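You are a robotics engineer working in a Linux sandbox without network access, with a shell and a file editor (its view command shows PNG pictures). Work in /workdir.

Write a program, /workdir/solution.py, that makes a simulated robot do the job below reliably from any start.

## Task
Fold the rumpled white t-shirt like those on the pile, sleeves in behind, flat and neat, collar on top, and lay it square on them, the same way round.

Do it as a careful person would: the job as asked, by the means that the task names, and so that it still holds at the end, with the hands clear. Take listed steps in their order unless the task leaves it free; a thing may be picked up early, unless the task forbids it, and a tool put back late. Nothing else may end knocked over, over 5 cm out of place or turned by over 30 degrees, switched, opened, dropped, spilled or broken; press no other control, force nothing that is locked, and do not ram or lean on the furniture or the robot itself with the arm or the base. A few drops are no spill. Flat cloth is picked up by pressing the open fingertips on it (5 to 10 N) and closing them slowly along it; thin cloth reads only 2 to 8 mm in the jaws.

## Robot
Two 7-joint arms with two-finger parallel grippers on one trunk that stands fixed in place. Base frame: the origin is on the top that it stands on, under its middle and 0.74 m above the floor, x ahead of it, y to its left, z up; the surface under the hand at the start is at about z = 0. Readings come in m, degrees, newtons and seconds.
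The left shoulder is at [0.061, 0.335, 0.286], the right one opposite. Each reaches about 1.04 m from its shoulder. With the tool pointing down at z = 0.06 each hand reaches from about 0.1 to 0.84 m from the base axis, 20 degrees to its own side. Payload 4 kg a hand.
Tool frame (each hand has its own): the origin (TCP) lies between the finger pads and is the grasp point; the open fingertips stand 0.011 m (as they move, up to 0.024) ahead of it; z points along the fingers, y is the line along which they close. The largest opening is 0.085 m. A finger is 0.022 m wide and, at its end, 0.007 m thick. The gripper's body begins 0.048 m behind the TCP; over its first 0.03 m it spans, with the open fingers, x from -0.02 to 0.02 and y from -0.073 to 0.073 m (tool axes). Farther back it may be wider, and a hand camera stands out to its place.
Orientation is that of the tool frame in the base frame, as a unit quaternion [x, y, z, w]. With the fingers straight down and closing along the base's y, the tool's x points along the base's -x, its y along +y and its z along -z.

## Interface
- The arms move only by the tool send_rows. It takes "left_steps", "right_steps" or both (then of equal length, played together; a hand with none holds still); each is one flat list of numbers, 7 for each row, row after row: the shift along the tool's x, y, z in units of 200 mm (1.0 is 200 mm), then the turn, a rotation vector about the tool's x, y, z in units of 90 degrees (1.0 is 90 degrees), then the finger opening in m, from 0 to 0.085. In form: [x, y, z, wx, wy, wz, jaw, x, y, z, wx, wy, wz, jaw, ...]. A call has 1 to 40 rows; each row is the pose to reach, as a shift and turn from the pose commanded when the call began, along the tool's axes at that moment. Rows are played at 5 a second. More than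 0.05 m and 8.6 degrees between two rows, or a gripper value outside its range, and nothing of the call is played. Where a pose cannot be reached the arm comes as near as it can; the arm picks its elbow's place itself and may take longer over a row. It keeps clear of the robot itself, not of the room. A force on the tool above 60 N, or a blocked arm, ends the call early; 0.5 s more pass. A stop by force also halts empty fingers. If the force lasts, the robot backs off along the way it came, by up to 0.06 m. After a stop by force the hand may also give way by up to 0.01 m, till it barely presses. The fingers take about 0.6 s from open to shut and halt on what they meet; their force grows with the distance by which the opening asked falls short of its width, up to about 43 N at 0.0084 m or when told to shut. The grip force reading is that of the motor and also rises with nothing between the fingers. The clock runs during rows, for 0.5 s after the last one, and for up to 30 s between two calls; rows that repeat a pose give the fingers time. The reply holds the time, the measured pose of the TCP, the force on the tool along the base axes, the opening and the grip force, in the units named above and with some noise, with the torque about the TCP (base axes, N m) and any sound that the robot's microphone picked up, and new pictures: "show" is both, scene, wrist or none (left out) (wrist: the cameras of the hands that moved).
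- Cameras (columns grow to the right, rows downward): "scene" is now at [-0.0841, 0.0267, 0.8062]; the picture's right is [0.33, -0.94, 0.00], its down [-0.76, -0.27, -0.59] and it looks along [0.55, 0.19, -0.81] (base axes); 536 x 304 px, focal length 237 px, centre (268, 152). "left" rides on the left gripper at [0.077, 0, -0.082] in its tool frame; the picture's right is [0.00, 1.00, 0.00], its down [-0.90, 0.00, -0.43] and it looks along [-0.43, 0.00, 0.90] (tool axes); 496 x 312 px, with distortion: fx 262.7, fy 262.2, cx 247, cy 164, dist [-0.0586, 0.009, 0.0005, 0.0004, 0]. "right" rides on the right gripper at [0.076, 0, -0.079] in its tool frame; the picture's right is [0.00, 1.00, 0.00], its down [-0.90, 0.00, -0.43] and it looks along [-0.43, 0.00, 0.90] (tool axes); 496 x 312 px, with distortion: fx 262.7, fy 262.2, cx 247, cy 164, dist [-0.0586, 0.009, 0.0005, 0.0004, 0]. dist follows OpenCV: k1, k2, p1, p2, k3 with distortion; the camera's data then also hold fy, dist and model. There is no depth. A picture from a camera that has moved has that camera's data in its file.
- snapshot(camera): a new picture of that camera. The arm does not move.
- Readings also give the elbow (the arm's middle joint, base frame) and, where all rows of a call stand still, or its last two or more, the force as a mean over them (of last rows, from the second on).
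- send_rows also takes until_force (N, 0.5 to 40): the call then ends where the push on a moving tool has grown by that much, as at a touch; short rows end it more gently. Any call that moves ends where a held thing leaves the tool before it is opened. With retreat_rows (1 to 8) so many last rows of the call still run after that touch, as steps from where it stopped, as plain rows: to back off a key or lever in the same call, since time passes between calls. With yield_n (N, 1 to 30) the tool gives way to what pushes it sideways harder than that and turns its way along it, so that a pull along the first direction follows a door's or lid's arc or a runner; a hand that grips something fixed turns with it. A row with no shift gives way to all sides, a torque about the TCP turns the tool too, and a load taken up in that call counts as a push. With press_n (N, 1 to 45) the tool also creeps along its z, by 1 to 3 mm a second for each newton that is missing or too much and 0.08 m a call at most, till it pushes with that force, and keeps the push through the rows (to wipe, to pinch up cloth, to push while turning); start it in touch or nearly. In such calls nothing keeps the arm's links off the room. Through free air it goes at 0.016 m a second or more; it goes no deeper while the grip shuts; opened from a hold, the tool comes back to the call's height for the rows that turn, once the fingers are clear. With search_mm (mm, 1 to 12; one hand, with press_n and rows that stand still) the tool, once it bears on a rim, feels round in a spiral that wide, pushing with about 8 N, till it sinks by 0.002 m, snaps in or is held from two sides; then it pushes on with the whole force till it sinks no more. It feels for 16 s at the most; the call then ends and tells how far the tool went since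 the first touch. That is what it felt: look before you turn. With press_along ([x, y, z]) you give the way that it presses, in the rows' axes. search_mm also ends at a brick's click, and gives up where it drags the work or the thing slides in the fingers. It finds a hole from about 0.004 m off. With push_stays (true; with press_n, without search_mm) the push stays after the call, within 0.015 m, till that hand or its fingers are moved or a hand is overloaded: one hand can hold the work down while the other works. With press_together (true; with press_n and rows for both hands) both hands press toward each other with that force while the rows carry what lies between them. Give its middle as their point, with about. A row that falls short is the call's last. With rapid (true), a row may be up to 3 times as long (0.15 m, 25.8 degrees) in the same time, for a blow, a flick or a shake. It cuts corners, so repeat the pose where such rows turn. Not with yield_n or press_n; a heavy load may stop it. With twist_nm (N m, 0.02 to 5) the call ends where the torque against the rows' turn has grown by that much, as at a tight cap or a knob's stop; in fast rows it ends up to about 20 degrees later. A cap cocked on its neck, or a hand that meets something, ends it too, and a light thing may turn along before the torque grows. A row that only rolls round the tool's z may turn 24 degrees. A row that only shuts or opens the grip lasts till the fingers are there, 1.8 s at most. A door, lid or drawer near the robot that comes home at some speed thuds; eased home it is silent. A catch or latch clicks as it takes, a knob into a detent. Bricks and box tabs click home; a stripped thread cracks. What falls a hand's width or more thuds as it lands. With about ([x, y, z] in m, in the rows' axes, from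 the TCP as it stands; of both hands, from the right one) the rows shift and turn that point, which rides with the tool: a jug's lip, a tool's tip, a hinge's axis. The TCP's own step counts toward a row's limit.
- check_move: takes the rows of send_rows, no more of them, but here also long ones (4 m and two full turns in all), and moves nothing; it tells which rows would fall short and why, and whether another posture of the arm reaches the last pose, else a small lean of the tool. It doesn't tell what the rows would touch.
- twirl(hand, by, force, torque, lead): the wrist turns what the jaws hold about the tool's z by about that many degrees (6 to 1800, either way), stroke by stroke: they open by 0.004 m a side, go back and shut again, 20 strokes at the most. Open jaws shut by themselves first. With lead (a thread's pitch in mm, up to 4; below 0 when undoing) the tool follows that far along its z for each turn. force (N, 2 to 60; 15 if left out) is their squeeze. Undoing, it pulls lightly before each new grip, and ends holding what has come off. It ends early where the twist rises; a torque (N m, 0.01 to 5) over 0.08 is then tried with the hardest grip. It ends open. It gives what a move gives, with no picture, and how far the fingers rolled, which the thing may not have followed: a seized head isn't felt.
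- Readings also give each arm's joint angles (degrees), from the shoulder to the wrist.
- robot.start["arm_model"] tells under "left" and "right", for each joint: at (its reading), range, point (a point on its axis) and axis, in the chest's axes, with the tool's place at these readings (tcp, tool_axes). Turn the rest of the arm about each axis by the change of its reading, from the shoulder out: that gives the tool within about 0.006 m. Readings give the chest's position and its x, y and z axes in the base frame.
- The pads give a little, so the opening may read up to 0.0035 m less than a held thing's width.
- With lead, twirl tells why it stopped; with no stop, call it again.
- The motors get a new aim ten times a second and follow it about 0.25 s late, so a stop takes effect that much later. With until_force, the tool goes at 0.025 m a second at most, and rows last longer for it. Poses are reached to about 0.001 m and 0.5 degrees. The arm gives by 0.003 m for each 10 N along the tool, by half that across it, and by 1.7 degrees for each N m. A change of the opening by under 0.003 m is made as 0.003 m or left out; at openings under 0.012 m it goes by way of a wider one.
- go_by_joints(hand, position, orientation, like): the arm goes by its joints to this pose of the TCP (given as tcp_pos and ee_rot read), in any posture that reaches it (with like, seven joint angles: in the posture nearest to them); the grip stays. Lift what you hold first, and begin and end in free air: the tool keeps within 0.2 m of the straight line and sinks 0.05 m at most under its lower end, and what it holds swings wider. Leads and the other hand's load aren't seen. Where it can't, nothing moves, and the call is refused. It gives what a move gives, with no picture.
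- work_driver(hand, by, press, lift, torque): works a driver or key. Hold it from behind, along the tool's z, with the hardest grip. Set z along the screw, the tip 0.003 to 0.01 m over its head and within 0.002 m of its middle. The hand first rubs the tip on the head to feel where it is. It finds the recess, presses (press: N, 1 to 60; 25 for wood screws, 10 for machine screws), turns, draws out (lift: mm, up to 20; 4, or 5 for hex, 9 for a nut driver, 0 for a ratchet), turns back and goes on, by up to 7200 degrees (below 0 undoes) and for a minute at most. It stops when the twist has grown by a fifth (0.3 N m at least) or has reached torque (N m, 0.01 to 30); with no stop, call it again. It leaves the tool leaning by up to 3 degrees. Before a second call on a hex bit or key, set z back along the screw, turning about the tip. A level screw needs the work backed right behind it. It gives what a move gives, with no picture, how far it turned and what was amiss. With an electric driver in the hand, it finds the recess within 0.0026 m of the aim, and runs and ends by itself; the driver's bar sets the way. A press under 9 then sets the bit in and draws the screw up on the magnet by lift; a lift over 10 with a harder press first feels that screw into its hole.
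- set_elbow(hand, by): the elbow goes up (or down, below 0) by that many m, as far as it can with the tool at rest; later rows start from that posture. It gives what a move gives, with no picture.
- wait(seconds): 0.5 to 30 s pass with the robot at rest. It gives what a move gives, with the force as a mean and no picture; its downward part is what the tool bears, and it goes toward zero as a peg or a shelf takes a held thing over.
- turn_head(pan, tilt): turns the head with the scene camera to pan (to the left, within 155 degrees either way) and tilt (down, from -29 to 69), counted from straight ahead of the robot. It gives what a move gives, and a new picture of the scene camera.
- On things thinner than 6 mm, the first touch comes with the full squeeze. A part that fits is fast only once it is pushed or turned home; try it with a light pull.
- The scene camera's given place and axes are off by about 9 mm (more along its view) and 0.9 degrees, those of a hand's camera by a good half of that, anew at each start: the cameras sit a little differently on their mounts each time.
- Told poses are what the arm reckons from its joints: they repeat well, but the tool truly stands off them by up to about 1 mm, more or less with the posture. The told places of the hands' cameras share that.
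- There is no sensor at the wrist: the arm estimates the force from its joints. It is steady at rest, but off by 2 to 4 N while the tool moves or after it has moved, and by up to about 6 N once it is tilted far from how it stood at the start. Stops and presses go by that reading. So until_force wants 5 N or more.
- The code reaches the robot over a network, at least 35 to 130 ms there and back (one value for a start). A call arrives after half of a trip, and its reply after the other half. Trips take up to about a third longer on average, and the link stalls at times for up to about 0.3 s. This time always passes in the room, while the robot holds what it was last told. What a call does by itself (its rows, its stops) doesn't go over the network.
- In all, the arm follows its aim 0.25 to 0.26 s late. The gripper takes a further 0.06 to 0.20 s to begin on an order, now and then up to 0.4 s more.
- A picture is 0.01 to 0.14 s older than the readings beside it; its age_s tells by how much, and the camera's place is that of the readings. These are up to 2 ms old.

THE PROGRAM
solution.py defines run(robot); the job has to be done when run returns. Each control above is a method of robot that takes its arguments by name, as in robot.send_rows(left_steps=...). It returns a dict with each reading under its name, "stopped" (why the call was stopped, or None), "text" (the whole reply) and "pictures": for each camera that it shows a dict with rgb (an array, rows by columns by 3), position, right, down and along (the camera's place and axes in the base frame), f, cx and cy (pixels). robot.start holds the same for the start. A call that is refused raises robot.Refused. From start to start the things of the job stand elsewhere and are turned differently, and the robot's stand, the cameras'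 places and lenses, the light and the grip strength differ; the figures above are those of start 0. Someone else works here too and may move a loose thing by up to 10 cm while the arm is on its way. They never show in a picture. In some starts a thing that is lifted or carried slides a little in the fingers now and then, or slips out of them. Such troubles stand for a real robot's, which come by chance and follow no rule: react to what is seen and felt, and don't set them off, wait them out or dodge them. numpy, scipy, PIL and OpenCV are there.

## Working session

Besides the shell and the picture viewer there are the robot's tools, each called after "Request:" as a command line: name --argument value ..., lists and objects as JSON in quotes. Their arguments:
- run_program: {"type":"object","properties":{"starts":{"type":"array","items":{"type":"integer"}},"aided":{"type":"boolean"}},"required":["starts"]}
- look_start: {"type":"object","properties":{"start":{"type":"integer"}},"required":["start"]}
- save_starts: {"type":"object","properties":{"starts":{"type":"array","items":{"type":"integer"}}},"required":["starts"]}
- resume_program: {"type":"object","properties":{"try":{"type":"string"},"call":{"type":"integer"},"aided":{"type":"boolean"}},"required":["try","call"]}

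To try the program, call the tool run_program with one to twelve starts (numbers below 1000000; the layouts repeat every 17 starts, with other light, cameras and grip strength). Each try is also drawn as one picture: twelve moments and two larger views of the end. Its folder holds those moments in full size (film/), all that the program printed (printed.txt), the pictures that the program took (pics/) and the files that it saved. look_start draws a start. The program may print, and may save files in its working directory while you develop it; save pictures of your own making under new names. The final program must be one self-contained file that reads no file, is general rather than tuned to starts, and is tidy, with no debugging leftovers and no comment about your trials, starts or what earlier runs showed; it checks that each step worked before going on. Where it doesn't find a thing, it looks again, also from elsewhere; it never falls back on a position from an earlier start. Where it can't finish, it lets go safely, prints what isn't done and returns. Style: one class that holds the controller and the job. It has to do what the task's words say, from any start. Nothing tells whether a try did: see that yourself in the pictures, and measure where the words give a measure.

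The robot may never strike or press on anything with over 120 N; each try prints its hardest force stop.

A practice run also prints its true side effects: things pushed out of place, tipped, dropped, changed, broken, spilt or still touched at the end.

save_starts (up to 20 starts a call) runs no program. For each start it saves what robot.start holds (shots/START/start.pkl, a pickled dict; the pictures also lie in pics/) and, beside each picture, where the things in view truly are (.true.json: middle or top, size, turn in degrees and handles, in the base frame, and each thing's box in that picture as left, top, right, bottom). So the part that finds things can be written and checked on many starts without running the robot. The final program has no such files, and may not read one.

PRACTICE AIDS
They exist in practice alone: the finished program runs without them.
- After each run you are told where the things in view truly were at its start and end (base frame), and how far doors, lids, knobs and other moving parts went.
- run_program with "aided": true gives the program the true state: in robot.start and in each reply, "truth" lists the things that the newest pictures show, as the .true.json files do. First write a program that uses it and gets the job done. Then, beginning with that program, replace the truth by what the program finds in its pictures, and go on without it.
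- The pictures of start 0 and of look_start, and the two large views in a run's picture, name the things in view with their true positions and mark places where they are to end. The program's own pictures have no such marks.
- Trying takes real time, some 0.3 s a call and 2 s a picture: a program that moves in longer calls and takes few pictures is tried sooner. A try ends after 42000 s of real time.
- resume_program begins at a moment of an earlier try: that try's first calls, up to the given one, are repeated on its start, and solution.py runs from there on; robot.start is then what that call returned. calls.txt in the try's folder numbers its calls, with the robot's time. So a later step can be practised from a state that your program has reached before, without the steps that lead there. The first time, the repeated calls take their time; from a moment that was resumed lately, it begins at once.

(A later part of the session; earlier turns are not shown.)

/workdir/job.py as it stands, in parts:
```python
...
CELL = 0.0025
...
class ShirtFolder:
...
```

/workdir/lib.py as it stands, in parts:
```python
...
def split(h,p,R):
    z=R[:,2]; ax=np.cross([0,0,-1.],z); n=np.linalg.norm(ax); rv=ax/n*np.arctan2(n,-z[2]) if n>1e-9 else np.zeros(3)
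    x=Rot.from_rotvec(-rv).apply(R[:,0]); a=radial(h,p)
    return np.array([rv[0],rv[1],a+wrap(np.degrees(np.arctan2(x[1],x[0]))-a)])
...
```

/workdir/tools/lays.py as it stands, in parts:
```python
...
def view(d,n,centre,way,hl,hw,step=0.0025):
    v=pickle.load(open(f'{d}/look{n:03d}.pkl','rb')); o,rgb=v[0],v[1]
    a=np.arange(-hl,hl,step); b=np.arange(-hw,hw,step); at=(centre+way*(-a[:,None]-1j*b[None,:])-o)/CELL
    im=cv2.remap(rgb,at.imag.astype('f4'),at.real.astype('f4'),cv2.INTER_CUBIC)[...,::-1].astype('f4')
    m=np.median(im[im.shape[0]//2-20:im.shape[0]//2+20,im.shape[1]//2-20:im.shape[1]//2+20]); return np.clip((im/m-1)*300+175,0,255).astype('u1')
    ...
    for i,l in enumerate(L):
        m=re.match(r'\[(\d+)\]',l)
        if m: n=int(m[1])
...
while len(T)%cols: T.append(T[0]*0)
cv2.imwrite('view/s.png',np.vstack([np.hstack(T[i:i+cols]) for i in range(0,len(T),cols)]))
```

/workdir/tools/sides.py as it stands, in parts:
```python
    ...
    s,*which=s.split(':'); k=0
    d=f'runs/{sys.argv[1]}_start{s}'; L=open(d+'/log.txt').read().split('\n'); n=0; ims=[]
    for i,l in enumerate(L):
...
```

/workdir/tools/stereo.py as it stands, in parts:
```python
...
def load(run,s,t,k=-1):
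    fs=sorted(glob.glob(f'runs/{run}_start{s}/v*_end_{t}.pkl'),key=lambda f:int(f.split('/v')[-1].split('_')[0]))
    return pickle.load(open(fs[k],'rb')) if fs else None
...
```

```bash
cd /workdir; sed -n 173,583p job.py
```

```text
class ShirtFolder:
    def __init__(self, robot):
        self.robot, self.now = robot, robot.start
        self.jaw, self.trail = {hand: 0.085 for hand in HANDS}, {}
        self.edges, self.pile, self.view, self.last_seen = [], None, None, None
        self.home, self.loaded, self.camera_shifts = None, False, {}
        self.load_shift, self.load_turn, self.misses = 0, 1, 0
        self.random, self.doubt, self.round = np.random.default_rng(0), 0.0, 0
        self.barred, self.shunned = {hand: np.zeros((0, 3)) for hand in HANDS}, NOTHING
        self.senses = {hand: np.sign(self.chain(hand, np.zeros(7))[1].sum(-1)) for hand in HANDS}
        self.pattern_cells = grid(MIDDLE, 0.6)
        inside = np.zeros(self.pattern_cells.shape, "u1")
        corners = (PATTERN - self.pattern_cells[0, 0]) / CELL
        cv2.fillPoly(inside, [np.round(16 * np.c_[corners.imag, corners.real]).astype("i4")], 1, shift=4)
        self.pattern_field = (CELL * (ndimage.distance_transform_edt(1 - inside)
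                                      - ndimage.distance_transform_edt(inside) + inside)).astype("f4")
        self.creases = self.list_creases()
        self.folding_places = self.pushes = None

    # ---------------------------------------------------------------- the arms

    def joints(self, hand):
        return np.radians(self.now[hand + "_joint angles"])

    def pose_of(self, hand, yaw_near=0.0):
        at = np.array(self.now[hand + "_tcp_pos"])
        axes = Rotation.from_quat(self.now[hand + "_ee_rot"]).as_matrix()
        lean = unit(place(axes[:, 2])) * np.arccos(np.clip(-axes[2, 2], -1, 1))
        flat = place(Rotation.from_rotvec([-lean.imag, lean.real, 0]).apply(axes[:, 0]))
        return pose(place(at), at[2], yaw_near + np.angle(flat * np.exp(-1j * yaw_near)), lean, self.jaw[hand])

    def chain(self, hand, q):
        """Points of the joints and the TCP, axes of the joints and the tool's axes at joint angles q."""
        model = self.robot.start["arm_model"][hand]
        known = np.array(model["point"] + [model["tcp"]]) + self.robot.start["chest position"]
        turn, points, axes = np.eye(3), [np.broadcast_to(known[0], (*q.shape[:-1], 3))], []
        for axis, link, angle in zip(np.array(model["axis"]), np.diff(known, axis=0),
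                                     np.moveaxis(q - np.radians(model["at"]), -1, 0)[..., None, None]):
            cross = np.cross(np.eye(3), axis)
            turn = turn @ (np.eye(3) + np.sin(angle) * cross + (1 - np.cos(angle)) * (cross @ cross))
            axes.append(turn @ axis)
            points.append(points[-1] + turn @ link)
        return np.stack(points, -2), np.stack(axes, -2), turn @ np.transpose(model["tool_axes"])

    def posture(self, hand, p):
        """The joint angles for poses, with the elbow straight up."""
        x, z = tool_axes(p)
        wrist = p[..., :3] - HAND * z
        out, height = place(wrist) - BASE[hand], wrist[..., 2] - SHOULDER_Z
        span = np.clip(np.hypot(np.abs(out), height), 0.12, UPPER_ARM + FOREARM - 1e-4)
        shoulder = np.arctan2(np.abs(out), height) - np.arccos(
            (UPPER_ARM ** 2 + span ** 2 - FOREARM ** 2) / (2 * UPPER_ARM * span))
        elbow = np.arccos((span ** 2 - UPPER_ARM ** 2 - FOREARM ** 2) / (2 * UPPER_ARM * FOREARM))

        def on_forearm(v):
            level = place(v) / unit(out)
            upright = (v[..., 2] + 1j * level.real) * np.exp(-1j * (shoulder + elbow))
            return upright.imag + 1j * level.imag, upright.real

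        (x_across, x_along), (z_across, z_along) = on_forearm(x), on_forearm(z)
        roll = np.angle(z_across ** 2) / 2
        bend = np.arctan2(dot(z_across, np.exp(1j * roll)), z_along)
        x_across, rough = x_across * np.exp(-1j * roll), np.angle(out) - p[..., 3]
        spin = x_along * np.sin(bend) - x_across.real * np.cos(bend) - 1j * x_across.imag
        spin = rough + np.angle(spin * np.exp(-1j * rough))
        return np.stack([np.angle(out), shoulder, 0 * roll, elbow, roll, bend, spin], -1) * self.senses[hand]

    def follow(self, hand, q, poses):
        """The joint angles that an arm goes through along poses: it moves its joints as little as it can."""
        x, z = tool_axes(poses)
        goals, passed = np.stack([x, np.cross(z, x), z], -1), []
        for i in range(poses.shape[-2]):
            points, axes, tool = self.chain(hand, q)
            effect = np.concatenate([np.cross(axes, points[..., 7:, :] - points[..., :7, :]), axes], -1)
            miss = np.concatenate([poses[..., i, :3] - points[..., 7, :],
                                   np.cross(tool, goals[..., i, :, :], axis=-2).sum(-1) / 2], -1)
            step = effect @ np.linalg.solve(effect.swapaxes(-1, -2) @ effect + 1e-4 * np.eye(6), miss[..., None])
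            q = q + np.clip(step[..., 0], -0.6, 0.6)
            passed.append(q)
        return np.stack(passed, -2)

    def strain(self, hand, q, p=None):
        """The cost of postures of one arm that are to reach poses p, and the balls that stand for the arm."""
        points, _, tool = self.chain(hand, q)
        shares = np.array([np.interp(BALLS[:, 0], range(4), one) for one in np.eye(4)]).T
        body = (shares @ points[..., 1::2, :] + BALLS[:, 1:2] * tool[..., None, :, 0]).astype("f4")
        gap = (self.distances(body[..., 5:, :], STAND[:, :3]) - RADII[5:, None] - STAND[:, 3]).min((-1, -2))
        cost = over(0.03, gap, 0.012) + over(0.05, points[..., 7, 0], 0.05) + over(q, EASY_RANGE[1], RANGE_SCALE).sum(-1)
        cost += over(EASY_RANGE[0], q, RANGE_SCALE * [1, 1, 1, 2.2, 1, 1, 1]).sum(-1) + over(0.4, q[..., 3], 0.07)
        camera, floor = body[..., -3, :], 0.0
        if self.pile:
            floor = np.maximum(self.pile.top - np.maximum(box_distance(place(camera), self.pile) - 0.02, 0), 0)
        from_trunk = np.hypot(np.abs(place(points[..., 7, :])), np.maximum(points[..., 7, 2] - 0.12, 0))
        cost += over(floor + 0.036, camera[..., 2], 0.007) + over(0.115, from_trunk, 0.012)
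        cost += over(0.16, np.abs(place(points[..., 5, :]) - MAST), 0.012)
        cost += 7 * (np.linalg.norm(camera[..., None, :] - self.barred[hand], axis=-1) < 0.04).sum(-1)
        if p is not None:
            cost += over(np.linalg.norm(points[..., 7, :] - p[..., :3], axis=-1), 0.025, 0.005)
        return cost + over(0.065, self.wall_gap(body), 0.0115), body

    def bar(self, hand, q):
        """Makes later plans avoid a posture that the robot could not take; it is known by its camera's place."""
        self.barred[hand] = np.r_[self.barred[hand], self.strain(hand, q)[1][None, -3]]

    def wall_gap(self, body):
        """How far the balls of an arm are from the walls, and from shelves that may hang there above the head."""
        gaps = [np.ones(body.shape[:-1])]
        for normal, distance, is_wall in self.edges:
            if is_wall:
                away = distance - dot(place(body), normal)
                gaps += [away, np.hypot(np.maximum(away - 0.2, 0), np.maximum(0.77 - body[..., 2], 0)) + 0.025]
        return (np.min(gaps, axis=0) - RADII).min(-1)

    @staticmethod
    def distances(a, b):
        squares = (a * a).sum(-1)[..., None] + (b * b).sum(-1)[..., None, :] - 2 * a @ b.swapaxes(-1, -2)
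        return np.sqrt(np.maximum(squares, 0))

    def clash(self, one, other):
        """The cost of each posture of one arm together with each posture of the other."""
        flat = [body.reshape(*body.shape[:-3], -1, 3) for body in (one, other)]
        gaps = self.distances(*flat) - np.tile(RADII, other.shape[-3])
        gaps = gaps.reshape(*gaps.shape[:-2], one.shape[-3], len(RADII), -1) - RADII[:, None]
        gaps = gaps.min(-2)
        return over(0.04, gaps.reshape(*gaps.shape[:-1], -1, len(RADII)).min(-1), 0.013)

    # ------------------------------------------------------------------ moving

    def rows_through(self, ways, step, turn=7.5):
        """Cuts the ways through key poses into rows, as many for each hand."""
        keys = np.array([[self.pose_of(hand, way[0][3]), *way] for hand, way in ways.items()])
        rows = []
        for a, b in zip(keys.swapaxes(0, 1)[:-1], keys.swapaxes(0, 1)[1:]):
            change = b - a
            angle = np.degrees(np.linalg.norm(change[:, 3:6], axis=1) + 0.3 * np.abs(change[:, 3]) * np.minimum(
                np.linalg.norm(change[:, 4:6], axis=1), 0.5))
            count = int(np.ceil(max(1, np.linalg.norm(change[:, :3], axis=1).max() / step, angle.max() / turn)))
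            rows += [a + change * (i + 1) / count for i in range(count)]
        return dict(zip(ways, np.array(rows).swapaxes(0, 1)))

    def steps_for(self, rows):
        steps = {}
        for hand, poses in rows.items():
            start = self.pose_of(hand)
            back = rotation(start).inv()
            turns = np.r_[[np.zeros(3)], (back * rotation(poses)).as_rotvec()]
            for before, turn in zip(turns, turns[1:]):
                if np.linalg.norm(turn - before) > np.pi:
                    turn *= 1 - 2 * np.pi / np.linalg.norm(turn)
            steps[hand + "_steps"] = np.c_[back.apply(poses[:, :3] - start[:3]) / 0.2, turns[1:] / (np.pi / 2),
                                           poses[:, 6]].round(5).ravel().tolist()
        return steps

    def in_reach(self, ways):
        """Asks the robot whether the hands can go through their key poses; bars the postures that they cannot take."""
        rows = self.rows_through(ways, 0.08, 20)
        try:
            text = self.robot.check_move(**self.steps_for(rows))["text"]
        except self.robot.Refused:
            return True
        for hand, row in re.findall(r"(left|right) hand would fall short: row (\d+)", text):
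            self.bar(hand, self.follow(hand, self.joints(hand), rows[hand][:int(row)])[-1])
        return "fall short" not in text

    def rows_at_once(self, hand, poses):
        """How many rows an arm may play in one call: few near a wall, where the drift of its elbow has to be watched."""
        q = self.joints(hand)
        body = self.strain(hand, np.r_[[q], self.follow(hand, q, poses)])[1]
        gaps, moved = self.wall_gap(body), np.cumsum(np.linalg.norm(np.diff(body, axis=0), axis=-1).max(1))
        near = gaps[1:] - np.clip(0.08 * (moved - 0.1), 0, 0.04) < min(0.02, gaps[0] - 0.002)
        turned = (rotation(self.pose_of(hand)).inv() * rotation(poses)).magnitude() > 2.9
        return min(40, int(np.argmax(np.append(near | turned, True))))

    def move(self, ways, show=None, step=0.044):
        """Takes the hands through their key poses together."""
        rows = self.rows_through(ways, step)
        while True:
            count = min(self.rows_at_once(hand, poses) for hand, poses in rows.items())
            if not count:
                raise Mishap("an arm would come too near a wall")
            last = all(count == len(poses) for poses in rows.values())
            part = {hand: poses[:count] for hand, poses in rows.items()}
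            try:
                self.now = self.robot.send_rows(**self.steps_for(part), **({"show": show} if show and last else {}))
            except self.robot.Refused as refusal:
                raise Mishap(f"a move was refused: {refusal}")
            astray = {hand: np.linalg.norm(self.pose_of(hand)[:3] - poses[-1, :3]) for hand, poses in part.items()}
            if self.now["stopped"] or max(astray.values()) > 0.012:
                for hand in part:
                    width = self.now[hand + "_grip_width"]
                    self.jaw[hand] = min(width, 0.085) if width > 0.02 else 0.0
                    if not self.now["stopped"] and astray[hand] > 0.012:
                        self.bar(hand, self.joints(hand))
                raise Mishap(f"a move ended early: {self.now['stopped'] or 'out of reach'}")
            self.jaw.update({hand: poses[-1, 6] for hand, poses in part.items()})
            if last:
                return
            rows = {hand: poses[count:] for hand, poses in rows.items()}

    def rests(self, hand, step):
        """Postures with the hand up in the air, all round an arm's base."""
        out = np.exp(1j * np.radians(np.arange(-105, 106, step)))[:, None]
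        poses = pose(BASE[hand] + out * np.array([0.29, 0.36, 0.5]), np.array([0.18, 0.3, 0.3]), np.angle(out))
        return self.posture(hand, poses[np.abs(place(poses)) > 0.085])

    def route(self, goals):
        """The moves, of one arm at a time and straight in its joints, that lead clear to the goal postures."""
        stops, costs, bodies, share = {}, {}, {}, np.linspace(0, 1, 11)[:, None]
        for hand in HANDS:
            q = stops[hand] = np.array([self.joints(hand), goals.get(hand, self.joints(hand)), *self.rests(hand, 30)])
            change = q[None, :, None] - q[:, None, None]
            cost, bodies[hand] = self.strain(hand, q[:, None, None] + share * change)
            tcp = bodies[hand][..., -1, :]
            ends = tcp[:, :, [0, -1]]
            cost += over(np.linalg.norm(tcp - np.c_[1 - share, share] @ ends, axis=-1), 0.15, 0.02)
            cost += over(np.maximum(ends[..., 2].min(-1, keepdims=True) - 0.035, HOVER - 0.02), tcp[..., 2], 0.006)
            if self.loaded:
                cost += over(self.pile.top + 0.11, tcp[..., 2], 0.01) * (box_distance(place(tcp), self.pile) < 0.08)
            cost += 0.05 + np.abs(change).max(-1) / 8 + self.doubt * self.random.random(cost.shape) ** 4
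            gaps = self.wall_gap(bodies[hand])
            cost[gaps.min(-1) < np.minimum(0.025, gaps[..., 0] - 0.002)] = np.inf
            costs[hand] = cost
        n = len(q)
        graph, each = np.zeros((n, n, n, n)), np.arange(n)
        for hand, edges in zip(HANDS, (graph, graph.transpose(1, 0, 3, 2))):
            clash = self.clash(bodies[hand], bodies[OTHER[hand]][each, each, 0])
            weights = (costs[hand][..., None] + clash).sum(2)
            weights[clash.max(2) > np.maximum(clash[:, :, [0, -1]].max(2) + 1, 7)] = 0
            weights[np.abs(stops[hand] - stops[hand][:, None]).max(-1) < 0.03] = 1e-3
            edges[:, each, :, each] = weights.transpose(2, 0, 1)
        after = dijkstra(graph.reshape(n * n, -1).T, indices=n + 1, return_predecessors=True)[1]
        node, moves = 0, []
        while node != n + 1:
            if after[node] < 0:
                raise Mishap("the arms have no clear way there")
            moves += [(hand, stops[hand][b]) for hand, a, b in zip(HANDS, divmod(node, n), divmod(after[node], n))
                      if np.abs(stops[hand][b] - stops[hand][a]).max() >= 0.03]
            node = after[node]
        return moves

    def travel(self, goals):
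        """Takes empty hands through the air to postures."""
        low = {hand: [changed(self.pose_of(hand), z=HOVER)] for hand in HANDS if self.pose_of(hand)[2] < HOVER - 0.02}
        if low:
            self.move(low)
        for hand, q in self.route(goals):
            points, _, tool = self.chain(hand, q)
            try:
                self.now = self.robot.go_by_joints(hand=hand, position=points[7].tolist(), like=np.degrees(q).tolist(),
                                                   orientation=Rotation.from_matrix(tool).as_quat().tolist())
            except self.robot.Refused as refusal:
                self.bar(hand, q)
                raise Mishap(f"the {hand} hand cannot get there: {refusal}")
            if self.now["stopped"]:
                raise Mishap(f"the {hand} hand was held up: {self.now['stopped']}")

    def parking(self, hand, other_postures, target):
        """A posture that keeps an arm out of the other's way and off a place, and its cost."""
        q = np.array([self.joints(hand), *self.rests(hand, 10)])
        cost, body = self.strain(hand, q)
        cost += self.clash(body, self.strain(OTHER[hand], other_postures)[1]).max(1) * 3
        cost += over(0.34, np.abs(place(body[:, 7:]) - target).min(1), 0.1) + over(0.2, body[:, -1, 2], 0.05)
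        cost += np.abs(q - q[0])[:, :4].max(1) + over(0, body[:, -1, 0], 0.1)
        cost += 50 * (self.wall_gap(self.strain(hand, np.linspace(q[0], q, 7))[1]).min(0) < -0.03)
        cost += self.doubt * self.random.random(len(cost))
        return q[cost.argmin()], cost.min()

    # ---------------------------------------------------------------- planning

    def room(self, at, with_pile=True):
        """How far a place on the table is from its edges and from what stands on it."""
        gaps = [distance - dot(at, normal) for normal, distance, _ in self.edges]
        gaps += [np.abs(at - base) - 0.05 for base in BASE.values()]
        gaps += [np.abs(at) - 0.045, np.abs(at - np.clip(np.real(at), -0.16, 0)) - 0.03]
        if self.pile and with_pile:
            gaps.append(box_distance(at, self.pile))
        return np.min(gaps, axis=0)

    def easiest_poses(self, at, z, across, hands, leans, tip=0.0):
        """Which way round and how leaning the tools stand best at the key poses; also the cost of that."""
        costs, bodies, poses, n = [], [], [], leans.shape[-1]
        for i, hand in enumerate(hands):
            here, height = at[:, i, :, None, None], z[:, i, :, None, None]
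            out = unit(here - BASE[hand])
            yaw = np.unwrap(np.angle(across[:, i]))[..., None, None] + np.array([[np.pi / 2], [-np.pi / 2]])
            twist = yaw - np.angle(out)
            yaw = yaw - 2 * np.pi * np.round((twist.max(1) + twist.min(1))[:, None] / (4 * np.pi))
            lean = np.where(height < 0.19, 1j * across[:, i, :, None, None] * leans, out * HIGH_LEANS)
            options = pose(here - tip * unit(lean) * np.sin(np.abs(lean)), height, yaw, lean).reshape(*at.shape[::2], 2 * n, 7)
            cost, body = self.strain(hand, self.posture(hand, options), options)
            costs.append(cost + self.awkwardness(options) + 0.02 * np.repeat(yaw - np.angle(out), n, 2)[..., 0] ** 2)
            bodies.append(body)
            poses.append(options.reshape(*at.shape[::2], 2, n, 7))
        count, keys = costs[0].shape[:2]
        if len(hands) == 1:
            total = costs[0].reshape(count, keys, 2, n)
        else:
            total = costs[0][..., None] + costs[1][..., None, :] + self.clash(*bodies)
            total = total.reshape(count, keys, 2, n, 2, n).swapaxes(3, 4).reshape(count, keys, 4, n * n)
        least = total.min(-1)
        summed = 0.7 * least.max(1) + 0.3 * least.mean(1)
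        each, key, flips = np.arange(count)[:, None], np.arange(keys), summed.argmin(1)[:, None]
        leans = total[each, key, flips].argmin(-1)
        choices = [(flips, leans)] if len(hands) == 1 else [(flips // 2, leans // n), (flips % 2, leans % n)]
        return summed.min(1), np.stack([p[each, key, flip, lean] for p, (flip, lean) in zip(poses, choices)], 1)

    @staticmethod
    def awkwardness(p):
        """The cost of a lean, which matters most close to the table."""
        return (np.abs(place(p[..., 4:])) / np.interp(p[..., 2], [0.05, 0.06, 0.1, 0.12], [0.33, 0.55, 0.55, 1.2])) ** 2

    def rehearse(self, poses, hands, parts):
        """The cost of going through key poses from the best of three elbow places, and the postures to start from."""
        costs, bodies, starts = [], [], []
        for hand, keys in zip(hands, poses.swapaxes(0, 1)):
            landing = np.where(np.arange(7) == 2, keys[:, 1:2], keys[:, :1])
            way = np.concatenate([keys[:, [0, 0]], between(np.concatenate([keys[:, :1], landing], 1), parts),
                                  between(keys[:, 1:], parts)], 1)[:, None]
            swivels = np.array([[0], [0.6], [-0.6]]) * [-0.6, 0, 1, 0, -0.3, 0, 0] * self.senses[hand]
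            q = self.follow(hand, self.posture(hand, keys[:, :1]) + swivels, way)[:, :, 2:]
            cost, body = self.strain(hand, q, way[:, :, 2:])
            cost += over(0.0, q[..., 1] * self.senses[hand][1], 0.25)
            if len(hands) == 1:
                cost += over(0.28, np.abs(place(way[:, :, 2:]) - BASE[OTHER[hand]]), 0.07)
            costs.append((cost + self.awkwardness(keys).max(1)[:, None, None] + [[0], [0.2], [0.2]]).swapaxes(1, 2))
            bodies.append(body.swapaxes(1, 2))
            starts.append(q[:, :, 0])
        total = costs[0]
        if len(hands) == 2:
            total = (costs[0][..., None] + costs[1][..., None, :] + self.clash(*bodies)).reshape(*total.shape[:2], 9)
        summed = 0.7 * total.max(1) + 0.3 * total.mean(1)
        choices = np.unravel_index(summed.argmin(1), (3,) * len(hands))
        return summed.min(1), np.stack([q[np.arange(len(q)), i] for q, i in zip(starts, choices)], 1)

    def plan(self, at, z, across, sweep=SWEEP, leans=LOW_LEANS, hover=HOVER, tip=FINGER, opening=OPENING):
        """Cost, hands, tool poses and first postures for ways of one or two pinches.

        at, z and across (the line along which the fingers close) are indexed by candidate, pinch and key pose.
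        The poses begin with one above where the open fingers land; they end with the sweep and one above that.
        """
        at, z, across = (np.pad(part, ((0, 0), (0, 0), (1, 2)), "edge") for part in np.broadcast_arrays(at, z, across))
        at[..., 0] -= opening / 2 * across[..., 0] * (tip > 0)
        at[..., -2:] += (sweep * unit(at[..., -3] - at[..., -4]))[..., None]
        z[..., [0, -2, -1]] = np.maximum(z[..., [0, -2, -1]] + [0, 0.01, 0], [hover, 0, hover])
        count, pinches = at.shape[:2]
        plan = SimpleNamespace(cost=np.full(count, 1e3), hands=np.zeros((count, pinches), object), inward=across[..., 0],
                               poses=np.zeros((*at.shape, 7)), postures=np.zeros((count, pinches, 7)))
        for hands, first in product((HANDS[:pinches], HANDS[::-1][:pinches]), range(0, count, 64)):
            reach = np.abs(at[first:first + 64] - np.array([[BASE[hand]] for hand in hands])).max((1, 2))
            some = first + np.flatnonzero(reach < 0.95)
            if len(some):
                cost, poses = self.easiest_poses(at[some], z[some], across[some], hands, leans, tip)
                hopeful = cost < np.minimum(plan.cost[some], 3 * FEASIBLE)
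                some, poses = some[hopeful], poses[hopeful]
            if len(some):
                cost, postures = self.rehearse(poses, hands, 4)
                better = cost < plan.cost[some]
                for name, found in (("cost", cost), ("poses", poses), ("postures", postures)):
                    vars(plan)[name][some[better]] = found[better]
                plan.hands[some[better]] = hands
        z[..., 0] = z[..., 1]
        plan.risk = self.risk_to_pile(at, z, across, opening) * (tip > 0)
        plan.cost = np.minimum(plan.cost + plan.risk, 1e3)
        return plan

    def risk_to_pile(self, at, z, across, opening):
        """The cost of the fingers coming near the pile below its top; at the first key pose they stand so far open."""
        spans = np.r_[opening, np.full(at.shape[-1] - 1, OPENING)][:, None] / 2 - 0.004
        gaps = box_distance(at[..., None] + across[..., None] * spans * [-1, 0, 1], self.pile).min(-1)
        return (over(0.022, gaps, 0.003) * (z < FINGER + self.pile.top - 0.004)).max((1, 2))

    def choose(self, plan, extra=0.0):
        """The best of a plan's candidates, after a finer rehearsal of the likeliest; after mishaps the choice varies."""
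        extra, rehearsed = extra + self.random.normal(0, self.doubt, len(plan.cost)), []
        while True:
            total = plan.cost + extra + 1e2 * (plan.cost > FEASIBLE)
            best = total.argmin() if len(rehearsed) < 24 else rehearsed[total[rehearsed].argmin()]
            if best in rehearsed or plan.cost[best] >= 1e3:
                return SimpleNamespace(index=best, total=total[best], **{name: part[best] for name, part in vars(plan).items()})
            (cost,), (plan.postures[best],) = self.rehearse(plan.poses[[best]], plan.hands[best], 12)
            plan.cost[best] = cost + plan.risk[best]
            rehearsed.append(best)

    def crowding(self, origin, way, points, margin=0.03):
        """The cost of cloth with these points lying at each of the given places."""
        room = self.room(origin[:, None] + way[:, None] * points)
        return over(margin, room, 0.02).max(1) + 0.1 * over(margin, room, 0.02).sum(1)

    def placements(self, points, handled, count, margin=0.03):
        """Roomy places and turns for cloth whose handled points are to be in reach."""
        spots = grid(0.3, 0.6, 0.015).ravel()
        spots = spots[(self.room(spots) > 0.06) & (spots.real > 0)]
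        found = []
        for way in np.exp(1j * np.radians(np.arange(0, 360, 7.5))):
            origin = spots - way * points.mean()
            reach = np.abs((origin[:, None] + way * handled)[..., None] - np.array(list(BASE.values())))
            awkward = over(reach, 0.58, 0.06) + over(0.3, reach, 0.07)
            found.append((origin, np.full(len(origin), way), awkward.min(-1).max(-1) + 0.3 * awkward.mean((-1, -2))))
        origin, way, awkward = (np.array(part) for part in zip(*found))
        crowding = np.array([self.crowding(*row, points, margin) for row in zip(origin, way)])
        picks = []
        for turn, cost in enumerate(crowding + awkward):
            for _ in range(count):
                best = cost.argmin()
                if cost[best] < (crowding + awkward).min() + 20:
                    picks.append((turn, best))
                cost = cost + 2.0 * np.exp(-(np.abs(origin[turn] - origin[turn, best]) / 0.04) ** 2)
                cost[best] = np.inf
        picks = tuple(np.array(picks).T)
        return origin[picks], way[picks], crowding[picks]
```

```bash
cd /workdir; grep -h -B7 "REFUSED" runs/033_start526/log.txt runs/033_start517/log.txt | grep -v audit | cut -c1-190 | head -60; grep -h "CHECK" runs/033_*/log.txt | cut -c1-330
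```

```text
LOOK (0.197,-0.020) area 0.106 cut 0
sides 1.000 0.090 m0.94 -1 (-0.001,0.002) (0.090,-0.203)
HANDLE fold_sides cost 6.8 total 6.8 {'left': ['(0.006,-0.108)', 21, '(0.081,-0.155)', 0, 10], 'right': ['(0.156,0.132)', 10, '(0.288,0.031)', 0, 0]}
[172] t=631.0 real=40 go_by_joints travel<approach<handle<fold_sides
     l [0.151, -0.019, 0.3] F[1.5, -0.5, -0.2] w0.0853 g0.1 q[74, 8, -1, 99, 0, 73, 0]
  REFUSED go_by_joints it found no way there; nothing moved [-0.01 -0.1   0.12] [108.  49.   0.  74.  12.  87.  19.]
--
[178] t=641.3 real=68 go_by_joints travel<approach<handle<fold_sides
     l [0.134, 0.049, 0.179] F[1.9, -1.4, 0.5] w0.0853 g0.1 q[70, 8, -6, 124, 1, 47, -1] UNLIKE [75, 8, 0, 125, 0, 47, 0]
[179] t=643.2 real=26 go_by_joints travel<approach<handle<fold_sides
     r [0.544, -0.459, 0.299] F[-1.3, 0.1, -0.2] w0.0496 g0.0 q[-15, 27, 0, 72, 0, 81, 0]
  REFUSED go_by_joints it found no way there; nothing moved [-0.01 -0.11  0.12] [115.  54.  27.  69. -12.  93.  21.]
--
[184] t=648.9 real=13 1 move<shoot_from<watch<look
     l [0.184, 0.012, 0.458] F[-0.2, -1.1, -3.8] w0.0853 g0.2 q[68, -8, 0, 89, 0, 82, 0]
LOOK (0.197,-0.020) area 0.106 cut 0
sides 0.199 0.090 m0.96 0 (-0.001,-0.000) (0.089,-0.203)
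HANDLE fold_sides cost 9.0 total 9.6 {'left': ['(0.006,-0.108)', 21, '(0.081,-0.155)', 0, 10], 'right': ['(0.154,0.131)', 9, '(0.287,0.029)', 0, 0]}
  REFUSED go_by_joints it found no way there; nothing moved [-0.01 -0.1   0.12] [ 121.   51.   26.   75.   -4.   86. -147.]
--
HANDLE fold_in_half cost 11.7 total 25.8 {'right': ['(0.083,0.083)', 21, '(0.370,0.282)', 0, 10], 'left': ['(0.169,-0.045)', 3, '(0.461,0.154)', 0, 3]}
DRAG 0.0
[584] t=1891.1 real=13 go_by_joints travel<approach<handle<fold_in_half
     r [0.413, 0.025, 0.3] F[-3.0, 0.6, 1.7] w0.0853 g0.0 q[44, 27, -1, 72, 1, 80, 0]
  REFUSED go_by_joints it found no way there; nothing moved [0.06 0.07 0.12] [ 117.   46.   26.   86.    1.   77. -149.]
  CHECK left hand would fall short: row 14, 15, 16, 17, 18, 19, 20, 21, 22, 23 (row 14: the arm would meet the robot's body; short by 0.054 m and 8.0 degrees; another posture of the arm reaches the last pose)
  CHECK left hand would fall short: row 14, 15, 16, 17, 18, 19, 20, 21, 22, 23 (row 14: the arm would meet the robot's body; short by 0.049 m and 7.0 degrees; another posture of the arm reaches the last pose)
  CHECK left hand would fall short: row 13, 14, 15, 16 (row 13: the arm would meet the robot's body; short by 0.051 m and 14.0 degrees; another posture of the arm reaches the last pose)
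  CHECK left hand would fall short: row 14, 15, 16, 17, 18, 19, 20, 21, 22, 23 (row 14: the arm would meet the robot's body; short by 0.036 m and 1.0 degrees; another posture of the arm reaches the last pose)
  CHECK left hand would fall short: row 14 (row 14: the arm would meet the other arm; short by 0.021 m and 5.0 degrees; another posture of the arm reaches the last pose)
  CHECK left hand would fall short: row 1 (row 1: the arm would meet the other arm; short by 0.031 m and 0.0 degrees; no clear posture reaches the last pose from here; it does with the tool turned by [11.0, -8.0, 5.0] degrees about the base axes)
  CHECK left hand would fall short: row 12, 13, 14, 15, 16, 17, 18, 19, 20, 21 (row 12: the arm would meet the robot's body; short by 0.067 m and 8.0 degrees; another posture of the arm reaches the last pose)
```

```bash
cd /workdir; grep -n -B12 -A8 "no clear way" runs/033_start523/log.txt | grep -v "audit" | cut -c1-200 | head -50; python3 - <<'EOF'
import re,glob,numpy as np
D=[]
for f in glob.glob('runs/033_*/log.txt')+glob.glob('runs/022_*/log.txt'):
    L=open(f).read().split('\n')
    for i,l in enumerate(L):
        if re.match(r'\[\d+\].*go_by_joints',l):
            p=eval(L[i+1][L[i+1].index('['):L[i+1].index(']')+1]); 
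            if np.hypot(*p[:2])<0.135: D.append((round(np.hypot(*p[:2]),3),L[i+1].split()[0],p,f[5:17]))
for d in sorted(D)[:14]: print(d)
EOF
```

```text
153-[74] t=222.2 real=66 11 move<go<pinch<handle
154-     l [0.365, 0.338, 0.028] F[-0.7, 3.9, 7.6] w0.0048 g36.7 q[-2, 32, 0, 133, 0, 14, -5]
155-     r [0.354, -0.036, 0.029] F[-0.1, -3.7, 12.2] w0.0032 g12.2 q[44, 39, -2, 112, 1, 28, 136]
156-[75] t=230.4 real=205 32 move<handle<open_up<spread_out
157-     l [0.639, 0.206, 0.12] F[-1.2, 0.0, 0.1] w0.0296 g0.1 q[12, 48, 0, 69, 0, 64, 9]
158-     r [0.444, -0.113, 0.121] F[0.9, -0.4, 0.4] w0.03 g0.0 q[63, 29, 28, 115, 11, 30, 105]
159-[76] t=232.8 real=6 go_by_joints travel<shoot_from<watch<look
160-     l [0.544, 0.459, 0.299] F[-0.3, -0.3, 0.9] w0.0296 g0.2 q[-15, 27, 1, 72, 0, 81, 0]
161-[77] t=238.8 real=14 go_by_joints travel<shoot_from<watch<look
162-     r [0.4, 0.132, 0.462] F[0.4, -0.3, 0.9] w0.03 g0.1 q[54, 30, 1, 38, -1, 99, 0]
163-[78] t=240.0 real=4 1 move<shoot_from<watch<look
164-     r [0.4, 0.132, 0.462] F[0.5, 0.3, 1.0] w0.0853 g0.0 q[54, 30, 1, 38, -1, 99, 0]
165:trying again: the arms have no clear way there
166-[79] t=242.6 real=5 2 move<let_go<recovering<spread_out
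167-     l [0.544, 0.459, 0.3] F[-0.3, 0.2, 0.5] w0.0508 g0.1 q[-14, 27, 1, 73, 0, 80, 0]
168-[80] t=243.5 real=2 2 move<let_go<recovering<spread_out
169-     r [0.4, 0.132, 0.462] F[0.5, 0.3, 1.0] w0.0853 g0.1 q[54, 30, 1, 38, -1, 99, 0]
170-[81] t=244.8 real=3 1 move<shoot_from<watch<look
171-     r [0.4, 0.132, 0.462] F[0.5, 0.3, 1.1] w0.0853 g0.0 q[54, 30, 1, 38, -1, 99, 0]
172:trying again: the arms have no clear way there
173-[82] t=246.3 real=3 2 move<let_go<recovering<spread_out
174-     l [0.544, 0.459, 0.3] F[-0.1, 0.0, 0.4] w0.0508 g0.0 q[-14, 27, 1, 73, 0, 80, 0]
175-[83] t=247.3 real=2 2 move<let_go<recovering<spread_out
176-     r [0.4, 0.132, 0.462] F[0.5, 0.2, 1.0] w0.0853 g0.0 q[54, 30, 1, 38, -1, 99, 0]
177-[84] t=248.6 real=3 1 move<shoot_from<watch<look
178-     r [0.4, 0.132, 0.462] F[0.5, 0.3, 1.0] w0.0853 g0.0 q[54, 30, 1, 38, -1, 99, 0]
179:trying again: the arms have no clear way there
180-[85] t=250.2 real=4 2 move<let_go<recovering<spread_out
181-     l [0.544, 0.459, 0.3] F[-0.2, 0.0, 0.4] w0.0508 g0.0 q[-14, 27, 1, 73, 0, 80, 0]
182-[86] t=251.1 real=2 2 move<let_go<recovering<spread_out
183-     r [0.4, 0.132, 0.462] F[0.6, 0.3, 1.1] w0.0853 g0.0 q[54, 30, 1, 38, -1, 99, 0]
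184-[87] t=253.8 real=6 go_by_joints travel<shoot_from<watch<look
185-     l [0.316, 0.584, 0.3] F[-0.6, 1.3, -0.5] w0.0508 g0.0 q[-43, 8, 3, 99, -1, 73, 1]
186-[88] t=254.6 real=2 1 move<shoot_from<watch<look
187-     r [0.4, 0.132, 0.462] F[0.5, 0.3, 1.1] w0.0853 g0.2 q[54, 30, 1, 38, -1, 99, 0]
188:trying again: the arms have no clear way there
189-[89] t=256.2 real=3 2 move<let_go<recovering<spread_out
190-     l [0.316, 0.584, 0.3] F[-0.6, 1.2, -0.5] w0.0508 g0.1 q[-43, 8, 2, 99, -1, 73, 1]
191-[90] t=257.2 real=3 2 move<let_go<recovering<spread_out
192-     r [0.4, 0.132, 0.462] F[0.6, 0.2, 1.0] w0.0853 g0.2 q[54, 30, 1, 38, -1, 99, 0]
193-[91] t=258.3 real=3 go_by_joints travel<shoot_from<watch<look
194-     l [0.316, 0.584, 0.3] F[-0.6, 1.2, -0.7] w0.0508 g0.1 q[-43, 8, 2, 99, -1, 73, 1]
195-[92] t=259.1 real=2 1 move<shoot_from<watch<look
196-     r [0.4, 0.132, 0.462] F[0.6, 0.2, 1.1] w0.0853 g0.0 q[54, 30, 1, 38, -1, 99, 0]
197:trying again: the arms have no clear way there
198-[93] t=260.6 real=3 2 move<let_go<recovering<spread_out
199-     l [0.316, 0.584, 0.3] F[-0.6, 1.2, -0.4] w0.0508 g0.1 q[-43, 8, 2, 99, -1, 73, 1]
200-[94] t=261.6 real=2 2 move<let_go<recovering<spread_out
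201-     r [0.4, 0.132, 0.462] F[0.6, 0.2, 1.1] w0.0853 g0.1 q[54, 30, 1, 38, -1, 99, 0]
202-[95] t=264.2 real=5 go_by_joints travel<shoot_from<watch<look
(np.float64(0.073), 'l', [0.058, -0.045, 0.458], '022_start416')
(np.float64(0.081), 'l', [0.081, 0.006, 0.468], '022_start418')
(np.float64(0.087), 'l', [0.081, -0.031, 0.457], '022_start409')
(np.float64(0.088), 'l', [0.074, -0.048, 0.457], '022_start416')
(np.float64(0.093), 'l', [0.084, 0.04, 0.18], '022_start418')
(np.float64(0.093), 'l', [0.084, 0.04, 0.18], '022_start418')
(np.float64(0.093), 'l', [0.084, 0.041, 0.179], '022_start414')
(np.float64(0.093), 'l', [0.084, 0.041, 0.18], '022_start418')
(np.float64(0.093), 'r', [0.083, -0.041, 0.18], '022_start418')
(np.float64(0.093), 'r', [0.084, -0.041, 0.179], '022_start424')
(np.float64(0.093), 'r', [0.084, -0.041, 0.18], '033_start523')
(np.float64(0.093), 'r', [0.089, 0.028, 0.3], '022_start413')
(np.float64(0.094), 'l', [0.089, -0.029, 0.3], '022_start421')
(np.float64(0.094), 'l', [0.089, -0.029, 0.3], '022_start422')
```

```bash
cd /workdir; cat > tools/tops.py <<'EOF'
# tops.py RUN starts: collar end of the strip with the half fold's pinches, and the packet after it, from the raw pictures
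import sys,glob,re,cv2,numpy as np,pickle,json
sys.path.insert(0,'/workdir')
from job import *
flat=ShirtFolder.flattened
def raw(d,n,shifts):
    """pictures of the looks up to call n"""
    out=[]
    for f in sorted(glob.glob(d+'/pics/*.json')):
        pass
def view(d,n,centre,way,hl,hw,step=0.001,marks=()):
    v=pickle.load(open(f'{d}/look{n:03d}.pkl','rb')); o,rgb=v[0],v[1]
    a=np.arange(-hl,hl,step); b=np.arange(-hw,hw,step); w=centre+way*(-a[:,None]-1j*b[None,:]); at=(w-o)/CELL
    im=cv2.remap(rgb,at.imag.astype('f4'),at.real.astype('f4'),cv2.INTER_CUBIC)[...,::-1].astype('f4')
    m=np.median(im[im.shape[0]//2-20:im.shape[0]//2+20,im.shape[1]//2-20:im.shape[1]//2+20]); im=np.clip((im/m-1)*300+175,0,255).astype('u1')
    for y in (-0.088,0,0.088): im[::6,int((hw+y)/step)]=(0,0,255)
    for p in marks: im[np.abs(w-p)<0.003]=(255,0,0)
    return im
T=[]
for s in sys.argv[2:]:
    s,*which=s.split(':'); k=0
    d=f'runs/{sys.argv[1]}_start{s}'; L=open(d+'/log.txt').read().split('\n'); n=0; st=None
    for l in L:
        m=re.match(r'\[(\d+)\]',l)
        if m: n=int(m[1])
        if l.startswith('LOOK'): look=n
        if l.startswith('flat'): w=np.exp(1j*np.radians(int(l.split()[-1])))
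        if l.startswith('sides'):
            p=l.split(); w=w*np.exp(1j*np.radians(int(p[4]))); o=complex(*eval(p[6]))
        if l.startswith('HANDLE fold_in_half'):
            h=eval(l[l.index('{'):]); st=view(d,look,o+0.33*w,w,0.11,0.125,marks=[complex(*eval(v[0])) for v in h.values()]); at=n; k+=1
            if which and str(k) not in which: st=None
        if l.startswith('packet') and st is not None:
            p=l.split(); b=view(d,look,complex(*eval(p[4])),np.exp(1j*np.radians(int(p[5]))),0.125,0.125)
            cv2.putText(st,f'{s} @{at}',(3,14),0,0.5,(0,0,255),1); T.append(np.vstack([st[:,::-1],b])); st=None
cols=7
while len(T)%cols: T.append(T[0]*0)
cv2.imwrite('view/s.png',np.vstack([np.hstack(T[i:i+cols]) for i in range(0,len(T),cols)]))
EOF
python3 tools/tops.py 033 520 523:3 526:2 511 518:1 515 510 513 514 518:2 522 516
```

```text
(no output)
```

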